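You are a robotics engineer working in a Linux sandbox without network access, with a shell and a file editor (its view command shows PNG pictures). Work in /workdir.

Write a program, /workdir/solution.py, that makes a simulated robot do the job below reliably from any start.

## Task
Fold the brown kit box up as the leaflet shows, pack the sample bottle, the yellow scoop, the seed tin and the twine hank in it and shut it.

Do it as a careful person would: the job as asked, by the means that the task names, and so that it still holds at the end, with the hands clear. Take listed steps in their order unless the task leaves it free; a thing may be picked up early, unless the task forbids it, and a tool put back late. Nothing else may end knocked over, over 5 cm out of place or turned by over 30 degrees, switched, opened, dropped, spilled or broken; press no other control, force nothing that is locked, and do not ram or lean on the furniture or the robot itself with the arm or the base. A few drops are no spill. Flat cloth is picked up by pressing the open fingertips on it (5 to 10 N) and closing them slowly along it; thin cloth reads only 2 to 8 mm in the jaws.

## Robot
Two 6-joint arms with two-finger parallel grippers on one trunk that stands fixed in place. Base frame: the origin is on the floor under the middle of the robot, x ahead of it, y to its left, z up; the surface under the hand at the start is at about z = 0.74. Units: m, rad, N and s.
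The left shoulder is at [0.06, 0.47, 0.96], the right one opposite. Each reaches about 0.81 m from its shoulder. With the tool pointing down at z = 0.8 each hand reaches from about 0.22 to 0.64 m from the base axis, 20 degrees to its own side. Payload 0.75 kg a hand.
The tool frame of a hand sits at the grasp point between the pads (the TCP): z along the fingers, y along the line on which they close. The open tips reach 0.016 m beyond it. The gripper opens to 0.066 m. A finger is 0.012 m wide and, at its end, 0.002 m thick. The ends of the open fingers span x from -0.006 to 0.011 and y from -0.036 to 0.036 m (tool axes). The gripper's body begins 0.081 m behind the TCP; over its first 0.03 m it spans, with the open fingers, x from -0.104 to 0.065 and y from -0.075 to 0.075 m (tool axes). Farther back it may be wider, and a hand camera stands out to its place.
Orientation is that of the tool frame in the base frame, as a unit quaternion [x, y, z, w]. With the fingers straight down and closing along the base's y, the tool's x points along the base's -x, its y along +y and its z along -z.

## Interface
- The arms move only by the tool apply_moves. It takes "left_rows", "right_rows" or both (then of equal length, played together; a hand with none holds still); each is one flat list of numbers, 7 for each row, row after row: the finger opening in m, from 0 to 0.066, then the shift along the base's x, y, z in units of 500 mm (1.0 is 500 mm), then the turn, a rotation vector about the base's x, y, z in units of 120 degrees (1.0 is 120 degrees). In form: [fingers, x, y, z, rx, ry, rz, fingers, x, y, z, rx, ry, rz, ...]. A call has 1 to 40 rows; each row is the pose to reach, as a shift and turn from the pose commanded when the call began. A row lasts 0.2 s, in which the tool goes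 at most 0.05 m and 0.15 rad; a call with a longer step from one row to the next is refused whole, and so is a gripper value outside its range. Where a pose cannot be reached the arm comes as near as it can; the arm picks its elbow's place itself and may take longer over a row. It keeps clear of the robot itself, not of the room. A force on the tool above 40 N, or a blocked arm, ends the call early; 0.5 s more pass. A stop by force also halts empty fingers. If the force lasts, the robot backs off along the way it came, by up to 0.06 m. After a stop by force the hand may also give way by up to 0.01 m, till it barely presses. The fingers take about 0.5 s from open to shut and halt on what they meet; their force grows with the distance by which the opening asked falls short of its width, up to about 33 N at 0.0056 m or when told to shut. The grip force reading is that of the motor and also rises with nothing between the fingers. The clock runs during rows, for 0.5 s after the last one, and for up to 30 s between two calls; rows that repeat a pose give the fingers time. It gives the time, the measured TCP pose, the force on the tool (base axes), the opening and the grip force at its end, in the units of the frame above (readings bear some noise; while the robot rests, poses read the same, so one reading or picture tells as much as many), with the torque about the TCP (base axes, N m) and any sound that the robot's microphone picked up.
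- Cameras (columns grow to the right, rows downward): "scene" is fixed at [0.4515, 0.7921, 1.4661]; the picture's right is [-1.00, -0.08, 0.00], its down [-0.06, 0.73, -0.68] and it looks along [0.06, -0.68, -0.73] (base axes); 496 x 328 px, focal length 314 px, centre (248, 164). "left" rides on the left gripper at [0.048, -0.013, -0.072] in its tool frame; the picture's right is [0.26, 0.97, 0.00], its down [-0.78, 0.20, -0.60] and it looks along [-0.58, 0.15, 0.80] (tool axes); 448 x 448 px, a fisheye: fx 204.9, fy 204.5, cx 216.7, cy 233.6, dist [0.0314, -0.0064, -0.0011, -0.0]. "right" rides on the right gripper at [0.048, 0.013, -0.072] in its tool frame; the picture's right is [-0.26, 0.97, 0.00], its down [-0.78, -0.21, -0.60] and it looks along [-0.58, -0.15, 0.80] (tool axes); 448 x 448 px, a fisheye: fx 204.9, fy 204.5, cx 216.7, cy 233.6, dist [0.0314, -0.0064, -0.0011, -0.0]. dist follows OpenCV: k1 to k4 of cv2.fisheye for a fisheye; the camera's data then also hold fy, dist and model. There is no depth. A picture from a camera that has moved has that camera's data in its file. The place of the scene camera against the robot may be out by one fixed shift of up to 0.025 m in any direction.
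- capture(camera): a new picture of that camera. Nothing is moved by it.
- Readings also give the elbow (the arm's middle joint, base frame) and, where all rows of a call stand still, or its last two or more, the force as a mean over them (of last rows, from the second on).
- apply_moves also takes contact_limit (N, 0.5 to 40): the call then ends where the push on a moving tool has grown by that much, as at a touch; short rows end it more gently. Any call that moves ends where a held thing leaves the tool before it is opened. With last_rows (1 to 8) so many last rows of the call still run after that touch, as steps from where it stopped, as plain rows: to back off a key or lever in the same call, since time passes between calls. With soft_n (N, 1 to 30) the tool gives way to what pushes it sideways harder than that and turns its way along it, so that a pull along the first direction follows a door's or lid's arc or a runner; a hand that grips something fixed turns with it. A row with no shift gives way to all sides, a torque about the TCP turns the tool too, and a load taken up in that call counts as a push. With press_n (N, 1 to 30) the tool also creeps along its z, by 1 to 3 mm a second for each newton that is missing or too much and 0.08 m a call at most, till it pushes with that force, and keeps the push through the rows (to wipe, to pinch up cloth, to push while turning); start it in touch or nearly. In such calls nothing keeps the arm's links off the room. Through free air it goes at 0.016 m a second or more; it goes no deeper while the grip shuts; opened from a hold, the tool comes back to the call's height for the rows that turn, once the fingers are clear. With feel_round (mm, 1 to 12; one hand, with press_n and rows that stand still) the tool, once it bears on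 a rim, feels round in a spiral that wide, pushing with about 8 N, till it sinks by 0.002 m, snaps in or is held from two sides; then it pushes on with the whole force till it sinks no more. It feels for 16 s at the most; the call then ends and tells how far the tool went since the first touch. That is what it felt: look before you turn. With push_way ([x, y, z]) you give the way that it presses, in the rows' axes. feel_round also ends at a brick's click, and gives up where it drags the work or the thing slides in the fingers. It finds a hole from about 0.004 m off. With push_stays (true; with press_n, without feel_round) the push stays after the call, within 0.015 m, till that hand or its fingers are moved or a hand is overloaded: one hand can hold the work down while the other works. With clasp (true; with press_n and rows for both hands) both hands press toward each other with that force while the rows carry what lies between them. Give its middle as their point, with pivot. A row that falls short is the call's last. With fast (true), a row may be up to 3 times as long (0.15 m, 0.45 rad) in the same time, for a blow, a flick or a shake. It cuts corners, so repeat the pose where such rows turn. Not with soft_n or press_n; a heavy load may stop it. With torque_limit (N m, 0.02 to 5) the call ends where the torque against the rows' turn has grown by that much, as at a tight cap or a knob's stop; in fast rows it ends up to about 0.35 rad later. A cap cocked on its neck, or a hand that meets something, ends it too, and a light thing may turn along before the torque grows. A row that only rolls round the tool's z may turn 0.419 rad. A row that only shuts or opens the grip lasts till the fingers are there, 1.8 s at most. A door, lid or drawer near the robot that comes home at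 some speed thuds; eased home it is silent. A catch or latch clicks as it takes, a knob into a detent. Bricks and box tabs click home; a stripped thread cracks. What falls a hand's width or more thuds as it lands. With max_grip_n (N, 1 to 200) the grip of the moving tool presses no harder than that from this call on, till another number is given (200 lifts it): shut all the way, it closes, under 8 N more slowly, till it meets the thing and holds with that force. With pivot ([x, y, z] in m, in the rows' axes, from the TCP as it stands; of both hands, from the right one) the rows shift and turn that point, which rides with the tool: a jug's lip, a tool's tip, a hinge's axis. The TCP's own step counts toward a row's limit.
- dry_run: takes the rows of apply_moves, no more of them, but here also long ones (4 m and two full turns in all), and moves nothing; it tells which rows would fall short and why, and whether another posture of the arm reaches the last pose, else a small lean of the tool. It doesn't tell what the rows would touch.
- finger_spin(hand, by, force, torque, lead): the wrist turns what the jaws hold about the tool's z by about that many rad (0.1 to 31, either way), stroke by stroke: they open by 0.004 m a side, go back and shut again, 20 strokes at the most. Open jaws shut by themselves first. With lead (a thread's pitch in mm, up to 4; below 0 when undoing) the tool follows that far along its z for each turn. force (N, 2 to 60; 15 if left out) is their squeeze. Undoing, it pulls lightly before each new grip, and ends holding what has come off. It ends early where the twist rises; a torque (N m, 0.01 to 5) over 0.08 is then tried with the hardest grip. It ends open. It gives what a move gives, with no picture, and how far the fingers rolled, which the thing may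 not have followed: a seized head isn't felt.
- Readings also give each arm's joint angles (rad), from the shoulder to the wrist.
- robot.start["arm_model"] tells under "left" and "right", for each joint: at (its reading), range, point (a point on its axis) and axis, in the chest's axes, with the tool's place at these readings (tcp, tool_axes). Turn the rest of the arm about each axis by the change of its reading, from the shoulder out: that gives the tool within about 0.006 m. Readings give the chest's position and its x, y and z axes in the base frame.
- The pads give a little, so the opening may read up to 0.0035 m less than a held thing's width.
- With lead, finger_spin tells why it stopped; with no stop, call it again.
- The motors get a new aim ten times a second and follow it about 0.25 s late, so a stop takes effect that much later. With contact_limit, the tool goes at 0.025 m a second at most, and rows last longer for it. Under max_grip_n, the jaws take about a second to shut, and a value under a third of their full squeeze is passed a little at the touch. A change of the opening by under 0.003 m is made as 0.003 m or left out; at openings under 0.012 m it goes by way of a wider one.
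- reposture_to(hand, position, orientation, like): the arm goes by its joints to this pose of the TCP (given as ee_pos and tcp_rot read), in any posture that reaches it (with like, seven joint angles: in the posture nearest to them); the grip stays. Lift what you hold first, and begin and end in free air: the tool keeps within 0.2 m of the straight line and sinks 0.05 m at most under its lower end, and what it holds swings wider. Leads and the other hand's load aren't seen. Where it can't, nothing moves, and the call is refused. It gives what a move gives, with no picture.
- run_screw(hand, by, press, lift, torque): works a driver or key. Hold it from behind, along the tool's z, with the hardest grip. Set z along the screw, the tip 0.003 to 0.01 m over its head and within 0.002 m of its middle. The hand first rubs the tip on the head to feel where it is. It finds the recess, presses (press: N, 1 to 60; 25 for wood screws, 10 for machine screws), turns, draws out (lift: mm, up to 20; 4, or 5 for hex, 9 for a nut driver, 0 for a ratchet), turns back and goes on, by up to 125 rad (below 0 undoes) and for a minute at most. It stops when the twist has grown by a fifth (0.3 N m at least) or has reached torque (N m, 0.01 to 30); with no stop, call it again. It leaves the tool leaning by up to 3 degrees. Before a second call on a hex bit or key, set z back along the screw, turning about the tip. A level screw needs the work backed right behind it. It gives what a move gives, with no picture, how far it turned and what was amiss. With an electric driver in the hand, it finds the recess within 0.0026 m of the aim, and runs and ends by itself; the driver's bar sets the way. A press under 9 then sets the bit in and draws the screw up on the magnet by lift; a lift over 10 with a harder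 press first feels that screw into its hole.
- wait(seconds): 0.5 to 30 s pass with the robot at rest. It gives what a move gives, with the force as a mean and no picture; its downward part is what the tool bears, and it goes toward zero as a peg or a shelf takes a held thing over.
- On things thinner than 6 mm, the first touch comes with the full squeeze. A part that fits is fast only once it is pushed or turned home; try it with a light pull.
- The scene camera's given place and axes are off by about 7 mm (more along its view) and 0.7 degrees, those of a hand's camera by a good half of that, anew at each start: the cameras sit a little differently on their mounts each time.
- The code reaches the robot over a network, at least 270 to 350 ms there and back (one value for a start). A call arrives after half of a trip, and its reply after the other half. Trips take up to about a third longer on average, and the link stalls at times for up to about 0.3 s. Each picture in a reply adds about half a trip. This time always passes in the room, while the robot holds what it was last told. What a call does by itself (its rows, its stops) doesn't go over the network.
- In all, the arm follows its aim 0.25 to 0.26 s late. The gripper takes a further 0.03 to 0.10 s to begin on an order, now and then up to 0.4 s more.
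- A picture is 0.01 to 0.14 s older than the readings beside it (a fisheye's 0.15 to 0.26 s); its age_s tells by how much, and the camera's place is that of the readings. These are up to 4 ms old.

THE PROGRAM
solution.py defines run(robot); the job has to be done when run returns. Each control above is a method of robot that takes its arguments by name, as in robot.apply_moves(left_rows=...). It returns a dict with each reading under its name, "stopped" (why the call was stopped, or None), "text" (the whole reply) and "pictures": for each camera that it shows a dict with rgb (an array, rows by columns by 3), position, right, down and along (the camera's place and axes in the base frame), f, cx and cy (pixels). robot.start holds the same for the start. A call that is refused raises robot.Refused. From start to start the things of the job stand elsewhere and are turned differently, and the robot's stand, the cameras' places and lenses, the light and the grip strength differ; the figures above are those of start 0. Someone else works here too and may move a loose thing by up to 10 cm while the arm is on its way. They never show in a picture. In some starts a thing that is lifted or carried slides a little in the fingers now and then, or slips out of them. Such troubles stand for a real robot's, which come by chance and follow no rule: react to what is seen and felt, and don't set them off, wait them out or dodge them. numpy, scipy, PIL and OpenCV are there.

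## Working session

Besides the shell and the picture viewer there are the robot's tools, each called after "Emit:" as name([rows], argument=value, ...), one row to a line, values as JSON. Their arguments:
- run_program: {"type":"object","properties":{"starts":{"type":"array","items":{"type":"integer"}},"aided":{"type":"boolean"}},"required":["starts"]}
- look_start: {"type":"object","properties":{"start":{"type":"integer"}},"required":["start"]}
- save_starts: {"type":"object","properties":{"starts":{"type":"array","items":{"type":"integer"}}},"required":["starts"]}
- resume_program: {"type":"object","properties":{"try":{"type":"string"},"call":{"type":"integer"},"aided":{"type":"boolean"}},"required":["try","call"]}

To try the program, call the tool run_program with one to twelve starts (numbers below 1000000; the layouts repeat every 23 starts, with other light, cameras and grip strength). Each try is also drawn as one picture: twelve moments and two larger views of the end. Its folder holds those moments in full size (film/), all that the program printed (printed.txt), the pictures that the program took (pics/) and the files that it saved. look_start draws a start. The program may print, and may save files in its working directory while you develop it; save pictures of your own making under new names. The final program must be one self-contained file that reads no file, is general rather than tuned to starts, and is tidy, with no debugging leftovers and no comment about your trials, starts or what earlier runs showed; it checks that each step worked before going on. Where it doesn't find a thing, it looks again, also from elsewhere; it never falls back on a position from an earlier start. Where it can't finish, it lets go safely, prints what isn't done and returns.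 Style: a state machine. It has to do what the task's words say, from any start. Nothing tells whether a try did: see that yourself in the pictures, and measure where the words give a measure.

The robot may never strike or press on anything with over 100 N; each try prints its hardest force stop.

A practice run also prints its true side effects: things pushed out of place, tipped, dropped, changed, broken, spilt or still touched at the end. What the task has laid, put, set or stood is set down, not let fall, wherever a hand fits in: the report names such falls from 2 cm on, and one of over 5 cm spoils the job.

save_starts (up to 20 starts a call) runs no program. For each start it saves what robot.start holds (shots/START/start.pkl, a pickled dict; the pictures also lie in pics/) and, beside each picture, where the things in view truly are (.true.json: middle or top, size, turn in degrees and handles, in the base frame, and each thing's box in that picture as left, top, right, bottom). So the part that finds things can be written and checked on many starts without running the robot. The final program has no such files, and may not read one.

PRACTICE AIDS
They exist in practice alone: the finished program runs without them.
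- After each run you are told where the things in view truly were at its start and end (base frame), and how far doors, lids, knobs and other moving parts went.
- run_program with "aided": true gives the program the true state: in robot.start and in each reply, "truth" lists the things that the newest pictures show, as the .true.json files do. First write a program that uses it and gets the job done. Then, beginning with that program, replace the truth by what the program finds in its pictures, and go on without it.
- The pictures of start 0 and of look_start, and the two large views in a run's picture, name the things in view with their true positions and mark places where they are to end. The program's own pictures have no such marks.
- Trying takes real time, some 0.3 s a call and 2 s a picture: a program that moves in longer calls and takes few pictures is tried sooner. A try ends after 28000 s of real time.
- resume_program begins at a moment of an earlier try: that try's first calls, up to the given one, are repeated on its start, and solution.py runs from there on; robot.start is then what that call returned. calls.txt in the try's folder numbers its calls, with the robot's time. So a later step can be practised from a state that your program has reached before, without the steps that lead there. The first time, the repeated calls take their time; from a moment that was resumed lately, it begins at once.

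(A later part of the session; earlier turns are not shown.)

View /workdir/v/a.png

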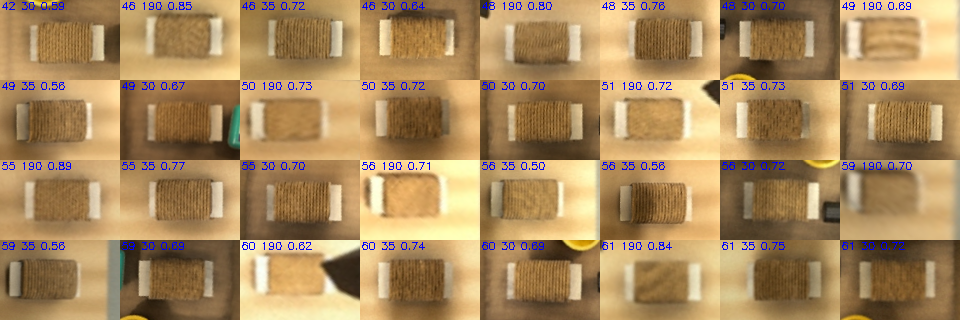

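```bash
cd /workdir && wc -l src/*.py && cat src/d_fold.py
```

```text
   383 src/a_core.py
   435 src/b_model.py
   266 src/c_cell.py
   482 src/d_fold.py
   225 src/e_lid.py
   318 src/f_goods.py
   167 src/g_job.py
    98 src/z_dev.py
  2374 total


# ------------------------------------------------------------------------------------------------ folding
SIDES, WINGS = ('right side', 'left side'), ('right wing', 'left wing')
FRONT_EARS, BACK_EARS = ('right front ear', 'left front ear'), ('right back ear', 'left back ear')

# A fold's crease and length; the squeeze, the inward push and the angle to bend it to, each for the first lift and
# for later ones; the angle that it should keep, and how far from the crease the fingertip presses at most.
Fold = namedtuple('Fold', 'hinge out length squeeze inward end keep far')
FOLDS = {'inner': Fold((0, -109.5), (0, -1), 46.5, (12, 9), (12, 8), (55, 60), 16, 20),
         'front': Fold((0, -66.5), (0, -1), 46, (11, 9), (11, 7), (42, 88), 35, 26),
         'flap': Fold((30, 232.5), (0, 1), 35, (14, 7), (13, 7), (46, 92), 36, 40),
         **{n: Fold(PANELS[n].hinge, PANELS[n].out, 43.5, (10.5, 6), (7, 6), (42, 140), 62, 26) for n in SIDES},
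         **{n: Fold(PANELS[n].hinge, PANELS[n].out, 34.2, (11, 6), (7, 6), (42, 164), 85, 38) for n in WINGS}}


def bend(box, name):
    """A fold's angle; the inner wall's counts with that of the narrow wall top on which it hangs."""
    return box[name] + (box['top'] if name == 'inner' else 0)


def kept(angle):
    """The angle that a crease springs back to."""
    return max(0, 0.58 * angle - 6.5)


def stepped(openings, last):
    """The jaws only make steps of over 3 mm, so an opening is kept till the next differs by that much."""
    out = []
    for opening in openings:
        last = opening if abs(opening - last) > 3.1 else last
        out.append(last)
    return out


def pinch_reach(cut):
    return [cut.aim((-u, z), tilt, gap) for u, z, tilt, gap in
            ((18, 60, 0, 66), (18, 3, -3, 66), (18, 3, 18, 58), (22, 3, 34, 48), (45, 3, 50, 28))]


def ease(cell, centres, yaws, name):
    """How well the left arm works at a fold, for boxes at these places: up to 1, and under 0 where it cannot."""
    fold, shoulder = FOLDS[name], complex(*cell.left.shoulder[:2])
    hinge, out = centres + spin(yaws) * complex(*fold.hinge), spin(yaws) * complex(*fold.out)
    edge, wrist, radius = hinge + out * (fold.length + 4), hinge - out * 170, abs(hinge - shoulder)
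    across = np.degrees(abs(np.angle(out / (hinge - shoulder))))
    return np.min([(radius - 300) / 90, (560 - radius) / 70, (hinge.real - 310) / 20, (545 - hinge.imag) / 20,
                   (across - 52) / 35, 0.3 + (165 - across) / 45, (edge.real - 305) / 15, (545 - edge.imag) / 15,
                   (575 - abs(wrist - shoulder)) / 70, (abs(wrist - shoulder) - 240) / 50, (wrist.real - 270) / 30,
                   (660 - wrist.real) / 30, np.ones_like(radius)], 0)


def arrange(cell, names):
    """Moves the box, if need be, to where one of these folds can be worked well, and tells which."""
    box = cell.box
    has_wall = max(box[side] for side in SIDES) > 60

    def margin(name, centre, yaw):
        cuts = (Section(*FOLDS[name][:2], facing, centre, yaw) for facing in (1, -1))
        return max(cell.left.margin(pinch_reach(cut)) for cut in cuts)

    x, y, turn = (a.ravel() for a in np.meshgrid(np.arange(330, 570, 10), np.arange(160, 530, 10),
                                                 np.arange(-175, 176, 5) if has_wall else 0))
    centres, yaws = np.r_[box.centre, x + 1j * y], box.yaw + np.r_[0, turn]
    eases = np.array([ease(cell, centres, yaws, name) for name in names])
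    merit = eases.max(0) + 0.3 * (eases.min(0) > 0.6) - abs(yaws - box.yaw) / 600 - abs(centres - box.centre) / 1000
    merit[0] += 0.4 if has_wall or max(box[side] for side in SIDES) < 8 else 1
    order = np.argsort(-merit)[:12000]
    order = order[(order == 0) | cell.has_room(centres[order], yaws[order])]
    for k in [*order[:150], *order[150:6000:15], 0]:
        name = names[eases[:, k].argmax()]
        if margin(name, centres[k], yaws[k]) < (0.14 if k else 0.06):
            continue
        if k and has_wall:
            plan = cell.plan_carry(centres[k], yaws[k])
            if plan is None:
                continue
            cell.carry(*plan)
        elif k:
            cell.drag(centres[k])
        return name
    raise Trouble('no place where the fold can be reached')


class Pinch:
    """Folds a panel up with the left hand: one fingertip presses on the card inside the crease, the other finger
    bites the panel's edge, and the hand rolls about the first."""
    Row = namedtuple('Row', 'angle tilt gap')
    FLAT = 9
    skews = {}  # for each fold, how much more the hand seems to be tilted than it is

    def __init__(self, cell, name):
        self.cell, self.hand, self.box, self.name, self.fold = cell, cell.left, cell.box, name, FOLDS[name]
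        self.cut = cell.section(*self.fold[:2], pinch_reach)
        self.depth, self.tilt, self.skew, self.rows = 0, 0, self.skews.get(name.replace('front', 'inner'), 0), []

    @property
    def angle(self):
        return bend(self.box, self.name)

    def outline(self, angle):
        """The panel's outer face; the front wall's includes the wall top."""
        links = [(43, angle), (7, angle + self.box['top'])] if self.name == 'front' else [(self.fold.length, angle)]
        joint, points = np.array([0, 1.5]), []
        for length, a in links:
            points += [joint + heading(a) * s + heading(a - 90) * 1.5 for s in np.linspace(0, length, int(length) + 2)]
            joint = joint + heading(a) * length
        return np.array(points)

    def room(self, far):
        return min(OPEN - 2.7 - self.outline(min(self.angle, 90))[:, 0].max(), far)

    def row(self, angle, tilt):
        face = self.outline(angle) + [self.depth, -3]
        touched = face @ heading(tilt + 90) > -0.3
        touched[-1] = True
        return self.Row(angle, tilt, (face @ heading(tilt))[touched].max())

    def lean(self, angle, bite):
        """The tilt at which the panel's edge lies so far up the outer finger."""
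        edge = self.outline(min(angle, 110))[-1] + [self.depth, -3]
        tilt = bearing(edge) - math.degrees(math.asin(min(bite / np.linalg.norm(edge), 1))) + max(0, angle - 110) * 0.6
        return min(tilt, 50, max(12, bearing(self.outline(angle)[-10] + [self.depth, -3])) if angle > 100 else 50)

    def aim(self, tilt, gap, z=3, **how):
        return self.cut.aim((-self.depth, z), tilt + self.skew, gap, **how)

    def level(self, gap):
        """The tilt at which the outer fingertip just clears the table while the inner one stands on the card."""
        return -math.degrees((THICK - 0.45) / gap)

    def hover(self, far):
        hand, box = self.hand, self.box

        def above():
            self.cut.follow(box)
            self.depth, height = self.room(far), max(25, self.outline(self.angle)[-1, 1] + 15)
            if self.name == 'front':
                edge = wall_point(box['front'], box['top'], box['inner'], 42)
                self.depth, height = min(self.depth, 58 - max(edge[0], 0)), max(edge[1] + 25, 70)
            return self.aim(0, OPEN, height)

        self.cell.approach(hand, above)
        way = [above(), self.aim(0, OPEN, 9 + 21 * sin(self.angle) * (self.name == 'front'))]
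        self.depth = self.room(far)
        hand.go(*way, self.aim(0, OPEN, 8, rows=1 + 3 * (self.name == 'front')), speed=14)

    def land(self, far):
        self.cut.follow(self.box)
        self.depth, self.tilt, self.rows = self.room(far), self.level(OPEN) + 1.2, []
        self.hand.go(self.aim(self.tilt, OPEN, 8), self.aim(self.tilt, OPEN), self.aim(self.tilt, OPEN, down=16, rows=2),
                     HOLD, speed=8)
        self.cell.look(self.hand)
        self.cut.follow(self.box)
        u, z = self.cut.tips(self.hand)[0]
        if abs(z - 3) > 6 or u > -5:
            raise Trouble('the fingertip missed the card')
        self.depth = -u
        self.anchor(OPEN)

    def anchor(self, gap):
        """Takes the inner fingertip's place as the pivot. Where it has drifted, it has taken the box along."""
        hand, cut, before = self.hand, self.cut, self.cut.origin
        tip = hand.fingertips()[::cut.facing][0]
        hand.displace(tip - hand.aim.p - hand.aim.R @ (TIPS - [0, cut.facing * gap / 2, 0]))
        cut.origin = tip + cut.out * self.depth - UP * THICK
        if self.rows and not self.cell.pin:
            self.box.moved(self.box.centre + complex(*(cut.origin - before)[:2]), self.box.yaw, 3)

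    def rock(self, tip, span):
        """Stands on one fingertip, and tells how high that seems to be."""
        point = (-self.depth, THICK) if tip == INNER else (OPEN - self.depth, 0)
        self.hand.go(self.cut.aim(point, self.skew + self.level(OPEN) - tip * span, OPEN, tip, down=14, rows=3), HOLD)
        return self.cut.tips(self.hand)[tip == OUTER][1], self.cut.tilt(self.hand)

    def feel_table(self):
        """Rocks from the card to the table: the heights at which the fingertips touch tell the hand's true tilt."""
        for span in (1.4,) if self.name in self.skews else (4, 1.2):
            rise, turn = np.subtract(self.rock(OUTER, span), self.rock(INNER, span))
            self.skew = self.skews[self.name] = math.degrees((rise + THICK) / (OPEN + 170 * math.radians(turn)))

    def bite(self):
        """Shuts on the edge of a panel that lies nearly flat, as low down as can be. Tells whether it has hold."""
        hand, fold, edge = self.hand, self.fold, self.outline(max(self.angle, 0))[:, 0].max()
        gap = min(self.depth + edge, OPEN - 3.1)
        if self.name != 'front':
            self.feel_table()
            hand.go(self.aim(self.level(gap), gap, down=21, inward=fold.inward[0], rows=2), HOLD)
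            self.tilt = 2 * self.level(gap) + self.skew - self.cut.tilt(hand)
        hand.go(self.aim(self.tilt, gap, down=21, inward=fold.inward[0]), Aim(grip=gap - 9), HOLD, grip_n=fold.squeeze[0])
        if hand.squeeze < 0.6 * fold.squeeze[0] or hand.gap - edge < 1:
            return False
        self.depth = hand.gap - edge + 1
        self.anchor(hand.gap + 1)
        return True

    def roll_up(self, start, angles):
        """Rolls through these angles, the jaws asked to shut further than the panel lets them."""
        fold, (first, bite, extra) = self.fold, start
        rows = [self.row(a, self.lean(a, bite + np.clip((a - 55) * 0.12, 0, max(0, 14 - bite)))
                         + extra * max(0, 1 - (a - first) / 70)) for a in angles]
        deep = first > self.FLAT
        grips = stepped([min(row.gap - (np.interp(row.angle, [65, 100], [6, 3]) if deep else 11), self.hand.aim.grip)
                         for row in rows], self.hand.aim.grip)
        downs = np.interp(angles, [20, 55, 90], [21, 18, 15])
        aims = [self.aim(row.tilt, row.gap, grip=grip, down=down, inward=np.interp(row.angle, [130, 160], [fold.inward[deep], 1.5]))
                for row, grip, down in zip(rows, grips, downs)]
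        self.hand.go(aims[0], *([Aim(rows=3)] if deep and not self.rows else []), *aims[1:], grip_n=fold.squeeze[deep])
        self.rows += rows
        self.anchor(rows[-1].gap)

    def lift(self):
        """Bends the panel as far as its bite allows: a flat one only so far that it can be taken deeper next time."""
        first = max(0, float(self.angle))
        bite = self.outline(first)[-1, 1]
        start = first, bite, max(self.tilt - self.lean(first, bite), -20) if first < 60 else 0
        end = self.fold.end[first > self.FLAT]
        angles = [first - 2.5 * (first > 12)]
        while angles[-1] < end:
            angles.append(min(end, angles[-1] + (2.5 if angles[-1] < min(first + 25, 50) else 4.5 if angles[-1] < 70 else 7)))
        for stage in np.split(angles[1:], np.searchsorted(angles[1:], [a for a in (22, 56, 85, 115) if first + 8 < a < end - 12])):
            self.roll_up(start, stage)
            if first <= self.FLAT and self.hand.squeeze < 3 and stage[-1] < end:
                self.rows = []
                break
        return first > self.FLAT

    def lower(self, again=False):
        """Lets the panel back slowly, for one that snaps back loses its fold; then opens."""
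        tilt, gap = self.cut.tilt(self.hand) - self.skew, self.hand.gap
        rows = [row for row in self.rows if not self.hand.unsure or row.tilt < tilt - 1]
        rest = kept(rows[-1].angle) if rows else 0
        rows = [row for row in rows[-2::-1] if row.angle > rest - 2]
        rows = [row for k, row in enumerate(rows) if row.angle > 70 or row.angle < rest + 8 or k % 2]
        grips = stepped([max(row.gap - 3, gap - 4) for row in rows], self.hand.aim.grip)
        way = [self.aim(row.tilt, row.gap, grip=grip, down=10, inward=np.clip((row.angle - rest) / 4, 0, 2.5))
               for row, grip in zip(rows, grips)]
        tilt, gap = rows[-1][1:] if rows else (tilt, gap)
        level = self.level(OPEN)
        self.box.doubt(self.name, 0 if rest < 70 else 10, max([self.angle + 5] + [kept(row.angle) + 20 for row in self.rows]))
        self.box.loosen([0, 1, 5], [4, 4, 2])
        try:
            self.hand.go(*way, self.aim(tilt, gap, grip=gap + 5, down=4, rows=2),
                         self.aim(max(level, tilt - 8), min(OPEN, gap + 16), 6, rows=2),
                         self.aim(level, OPEN, 8, rows=2), *([HOLD] if rest < 30 else []), grip_n=FULL_GRIP)
        except Stopped:
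            if again:
                raise
            self.lower(again=True)

    def leave(self):
        height = self.outline(90)[-1, 1] + 18 + 42 * (self.name == 'front')
        self.hand.go(self.aim(0, OPEN, height), self.cut.aim((-55, height + 65), 0, OPEN, MIDDLE), HOLD, speed=35)
        self.cell.look(self.hand)

    def fold_up(self):
        self.hover(self.fold.far)
        for _ in range(6):
            self.land(self.fold.far)
            if self.angle <= self.FLAT and not self.bite():
                gap = self.hand.gap
                self.hand.go(self.aim(self.tilt, gap, grip=gap + 3, rows=2), self.aim(self.tilt, gap, 9, grip=gap + 3),
                             self.aim(0, OPEN, 9, rows=2), grip_n=FULL_GRIP)
                continue
            try:
                done = self.lift()
            except Stopped:
                done = True
            self.lower()
            if done or self.hand.unsure:
                break
            self.cell.look(self.hand)
            if self.angle > self.fold.keep + 3:
                break
        self.leave()

    def press_flat(self, peak, hardest):
        """Bends a side wall right over and presses it down to this angle, so that it springs back only till upright.
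        That takes a firm push near its edge, for its ears stand on the card and have to give way."""
        hand, cut = self.hand, self.cut
        self.hover(55)
        self.land(55)
        first, lever = self.angle, min(40, 0.82 * self.depth)

        def pressed(angle):
            tip = heading(angle) * lever + heading(angle - 90) * 1.5 + [self.depth, -4]
            return self.Row(angle, bearing(tip), np.linalg.norm(tip))

        def follow(rows, downs, bear):
            grips = stepped([row.gap - 1.5 for row in rows[::-1]], 99)[::-1]
            hand.go(*(self.aim(row.tilt, row.gap, grip=grip, down=down, inward=(0.25 + 0.06 * bear) * down, bear=bear)
                      for row, grip, down in zip(rows, grips, np.linspace(*downs, len(rows)))), HOLD)
            self.rows += rows

        rows = [self.row(a, min(self.tilt + (a - first + 3) * 0.9, pressed(131).tilt)) for a in np.linspace(first - 3, 131, 12)]
        with suppress(Stopped):
            for part in (rows[:6], rows[6:]):
                follow(part, (14, 14), INNER)
                self.anchor(part[-1].gap)
            follow([pressed(a) for a in np.linspace(133, 146, 5)], (16, 24), 0)
            if lever > 39:
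                follow([pressed(a) for a in np.linspace(148, peak, 7)], (25, hardest), 0.8)
        self.lower()
        for ear in ('front ear', 'back ear'):
            self.box.doubt(self.name.replace('side', ear), -55, 3)
        self.leave()

    def scoop(self, gap):
        """Lifts the inner wall with the outer finger, till the other can stand on the front wall."""
        hand, cut = self.hand, self.cut

        def beyond(z):
            cut.follow(self.box)
            return cut.aim((self.outline(self.angle)[-1, 0] + 5, z), -25, gap, OUTER)

        self.cell.approach(hand, lambda: beyond(55))
        way = [beyond(55), beyond(6), cut.aim((9, 6), -25, gap, OUTER, inward=4, down=2, rows=7)]
        for inward in (4, 2.5, 1):
            hand.go(*way, cut.aim((-21, 3), 0, gap, inward=inward, down=4, rows=4),
                    cut.aim((-21, 3), 0, gap, inward=inward, down=15, rows=2), HOLD)
            self.cell.look(hand)
            cut.follow(self.box)
            self.depth = -cut.tips(hand)[0][0]
            if self.depth < 27:
                break
            way = [cut.aim((-21, 5), 0, gap, inward=2, rows=2), cut.aim((-17, 6), 0, gap, rows=2)]
        if not 7 < self.depth < 38:
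            raise Trouble('the fingertip missed the front wall')

    def curl(self):
        """Creases the narrow wall top rather than the inner wall that hangs on it: the hand rolls with its jaws still,
        which draws the edge upward while bending it over."""
        self.scoop(42)
        self.rows, tilts = [self.row(angle, 50) for angle in (100, 116)], np.linspace(0, 50, 13)
        self.anchor(42)
        for _, _, gap in self.rows:
            self.hand.go(*(self.aim(tilt, gap, grip=gap - 1.5, down=16, inward=5) for tilt in (0, 0, *tilts)), HOLD)
            self.anchor(gap)
            self.hand.go(*(self.aim(tilt, gap + 8 - tilt / 10, down=10, inward=2) for tilt in tilts[::-2]))
        self.hand.go(self.aim(0, min(OPEN, self.depth + 40), down=6, rows=3), self.aim(0, OPEN, 8, rows=2))
        self.box.doubts['inner'] = [{'top': top, 'inner': inner} for top in np.arange(14, 66, 3.5) for inner in (2, 22)]
        self.box.loosen([0, 1, 5], [4, 4, 2])
        self.leave()


def turn_ear(cell, name):
    """Takes an ear of an upright side by its faces and turns it well past square, so that it stays square."""
    hand, box = cell.left, cell.box
    sx, sy = np.sign(PANELS[name].hinge)
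    first, side = box[name], box[PANELS[name].parent]

    def aim(angle, facing, grip, up=0, rows=1):
        along = np.array([-sx * sin(angle), sy * cos(angle), 0])
        lean = 38 / math.tan(math.radians(np.interp(angle, [min(first, 69), 70], [side, 89])))
        point = box.world(np.array([sx * (101.5 + lean), sy * 63.3, 29 + up]) + along * 35)
        return aim_at(point, tool_axes(facing * box.direction(along), -UP), grip=grip, rows=rows)

    def farthest(facing):
        angles = np.arange(first, 164, 4)
        margins = [hand.margin([aim(a, facing, 0) for a in np.linspace(first, end, 5)]) for end in angles]
        return max([-99] + [a for a, margin in zip(angles, margins) if margin > 0.05])

    facing = max((1, -1), key=farthest)
    end = min(163, farthest(facing) + 2)
    if end < first + 20:
        raise Trouble('the ear is out of the wrist\'s reach')
    hand.travel(aim(first, facing, 26, 35), cell.headroom())
    cell.look(hand)
    first, rest = box[name], kept(end) + 3.5
    hand.go(aim(first, facing, 26, 35), aim(first, facing, 26), aim(first, facing, 0, rows=2), Aim(rows=3), speed=16, grip_n=12)
    if not 0.8 < hand.gap < 7:
        box.doubt(name, -55, 100)
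        raise Trouble('the ear is not in the jaws')
    box.doubt(name, first, rest + 20)
    there, back = (np.linspace(a, b, int(abs(b - a) / 8) + 2) for a, b in ((first, end), (end, rest)))
    hand.go(*(aim(a, facing, 0) for a in there), HOLD, turn=0.14)
    hand.go(*(aim(a, facing, 0) for a in back), aim(rest, facing, 20, rows=3), aim(rest, facing, 20, 35), HOLD,
            turn=0.14, grip_n=FULL_GRIP)
    cell.look(hand)


def wall_point(front, top, inner, s):
    """A point on the inner wall's outer face, s from its crease, in the front wall's section."""
    whole = front + top + inner
    return [0, 1.5] + heading(front) * 43 + heading(front + top) * 7 + heading(whole) * s + heading(whole - 90) * 1.5


ROLLED = {'front': 89, 'top': 80, 'inner': 98}
LOCKED = {'front': 90, 'top': 85, 'inner': 94, **dict.fromkeys(SIDES + FRONT_EARS, 89.5)}


class RollOver:
    """Stands the front wall up with the outer fingertip, sweeps the inner wall over the ears with the other, and
    brings its tabs home."""

    def __init__(self, cell):
        self.cell, self.hand, self.box = cell, cell.left, cell.box
        self.cut = cell.section((0, -66.5), (0, -1), lambda cut: [
            cut.aim(point, tilt, gap, OUTER) for point, tilt, gap in (((75, 85), -42, 40), ((3, 33), -42, 40), ((2, 5), 8, 10))])
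        self.inward, self.down = 6, 6.5

    def aim(self, point, tilt, gap, bear=OUTER, more_in=0, more_down=0, **how):
        return self.cut.aim(point, tilt, gap, OUTER, inward=self.inward + more_in, down=self.down + more_down, bear=bear, **how)

    def trim(self, point, tilt, gap, bear=OUTER):
        """Corrects the pushes by how the wall stands and by the fingertip's height."""
        tip = self.cut.tips(self.hand)[1]
        self.inward += np.clip(0.45 * (87 - bearing(tip - [1.5, 1.5])), -3, 3)
        self.down += np.clip(0.6 * (tip[1] - point[1]), -4, 4)
        self.hand.go(self.aim(point, tilt, gap, bear))

    def sweep(self):
        hand, box, cut, aim = self.hand, self.box, self.cut, self.aim

        def outside(clear, up):
            cut.follow(box)
            return cut.aim(wall_point(box['front'], box['top'], box['inner'], 24) + [clear, up], -42, 40)

        self.cell.approach(hand, lambda: outside(12, 45))
        first, last = complex(*wall_point(box['front'], box['top'], box['inner'], 24)), -26 + 60j
        arc = [(first * (last / first) ** part, part) for part in np.linspace(0, 1, 8)[:-1]]
        hand.go(outside(12, 45), outside(12, 0))
        hand.go(*(cut.aim((p.real, p.imag), -42, 40, inward=1 + 4.5 * part, down=4 * part) for p, part in arc),
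                aim((3, 33), -42, 40, 0, more_down=-2), aim((2.2, 34), -18, 38, 0), HOLD, speed=8)
        self.trim((2.2, 34), -18, 38, 0)
        self.inward, self.down = self.inward - 2, self.down + 2
        hand.go(aim((2.2, 31), -7, 34.5, -0.4), aim((2.2, 26), 0, 29, -0.6, rows=3), HOLD, speed=8)
        self.trim((2.2, 26), 0, 29, -0.6)

    def squeeze_home(self):
        """The tabs stand on the base short of their slots. A squeeze at the inner wall's foot pushes them along, while
        the hand rolls so that it also drags that wall upward."""
        hand, aim, point, clicks = self.hand, self.aim, (4.5, 10), self.cell.clicks
        self.inward -= 1
        hand.go(aim(point, 8, 30, -0.6, rows=4), HOLD, speed=8)
        self.down += np.clip(0.6 * (self.cut.tips(hand)[1][1] - point[1]), -4, 4)
        hand.go(aim(point, 8, 27, -0.6, -2, grip=22, rows=2), aim(point, 8, 25, -0.6, -3, grip=0, rows=2),
                aim((1.5, 10), -2, 12, -0.6, -6, -4, grip=0, rows=5), HOLD, grip_n=FULL_GRIP)
        for _ in range(3):
            gap = hand.gap
            if self.cell.clicks > clicks:
                break
            if gap < 13:
                return hand.go(aim((3, 10), 6, gap, -0.6, -2, grip=0, rows=4), HOLD)
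            hand.go(aim((1.5, 10), -2, gap, -0.6, -3, -3, grip=gap - 2, rows=2), aim(point, 7, gap, -0.6, -3, grip=gap - 2, rows=3),
                    aim(point, 7, gap, -0.6, -4, grip=0, rows=2), aim((1.5, 10), -2, 10, -0.6, -7, -4, grip=0, rows=4), HOLD)

    def roll(self):
        hand, box, clicks = self.hand, self.box, self.cell.clicks
        try:
            self.sweep()
            self.squeeze_home()
            p, R = hand.pose()
            hand.go(Aim(p, R, 30, 4), Aim(p + UP * 6 + self.cut.out * 6, R, OPEN, 3))
        finally:
            box.doubt('inner', 45, 130)
            sprung = [dict(choice, front=a) for choice in box.doubts['inner'][::3] for a in (38, 46, 54, 62)]
            box.doubts = {'front': [ROLLED] + sprung * (self.cell.clicks == clicks)}
            box.loosen([0, 1, 5], [5, 5, 2])
        hand.travel(self.cut.aim((-15, 110), 0, OPEN, MIDDLE), self.cell.headroom())
        self.cell.look(hand)


def press_ridge(cell):
    """Presses on the rolled front wall till its tabs click."""
    hand, box, clicks = cell.left, cell.box, cell.clicks
    cut = cell.section((0, -63), (1, 0), lambda cut: [cut.aim((0, 46), 0, OPEN, MIDDLE)])

    def on(z, **how):
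        cut.follow(box)
        return cut.aim((0, z), 0, OPEN, MIDDLE, **how)

    cell.approach(hand, lambda: on(85))
    hand.go(on(60), on(47, down=4), speed=10)
    try:
        for down in (12, 20, 27):
            if cell.clicks == clicks:
                hand.go(on(46, down=down, rows=2), HOLD)
    except Stopped:
        pass
    hand.go(on(48, rows=3), on(90), HOLD)
    cell.look(hand)
```

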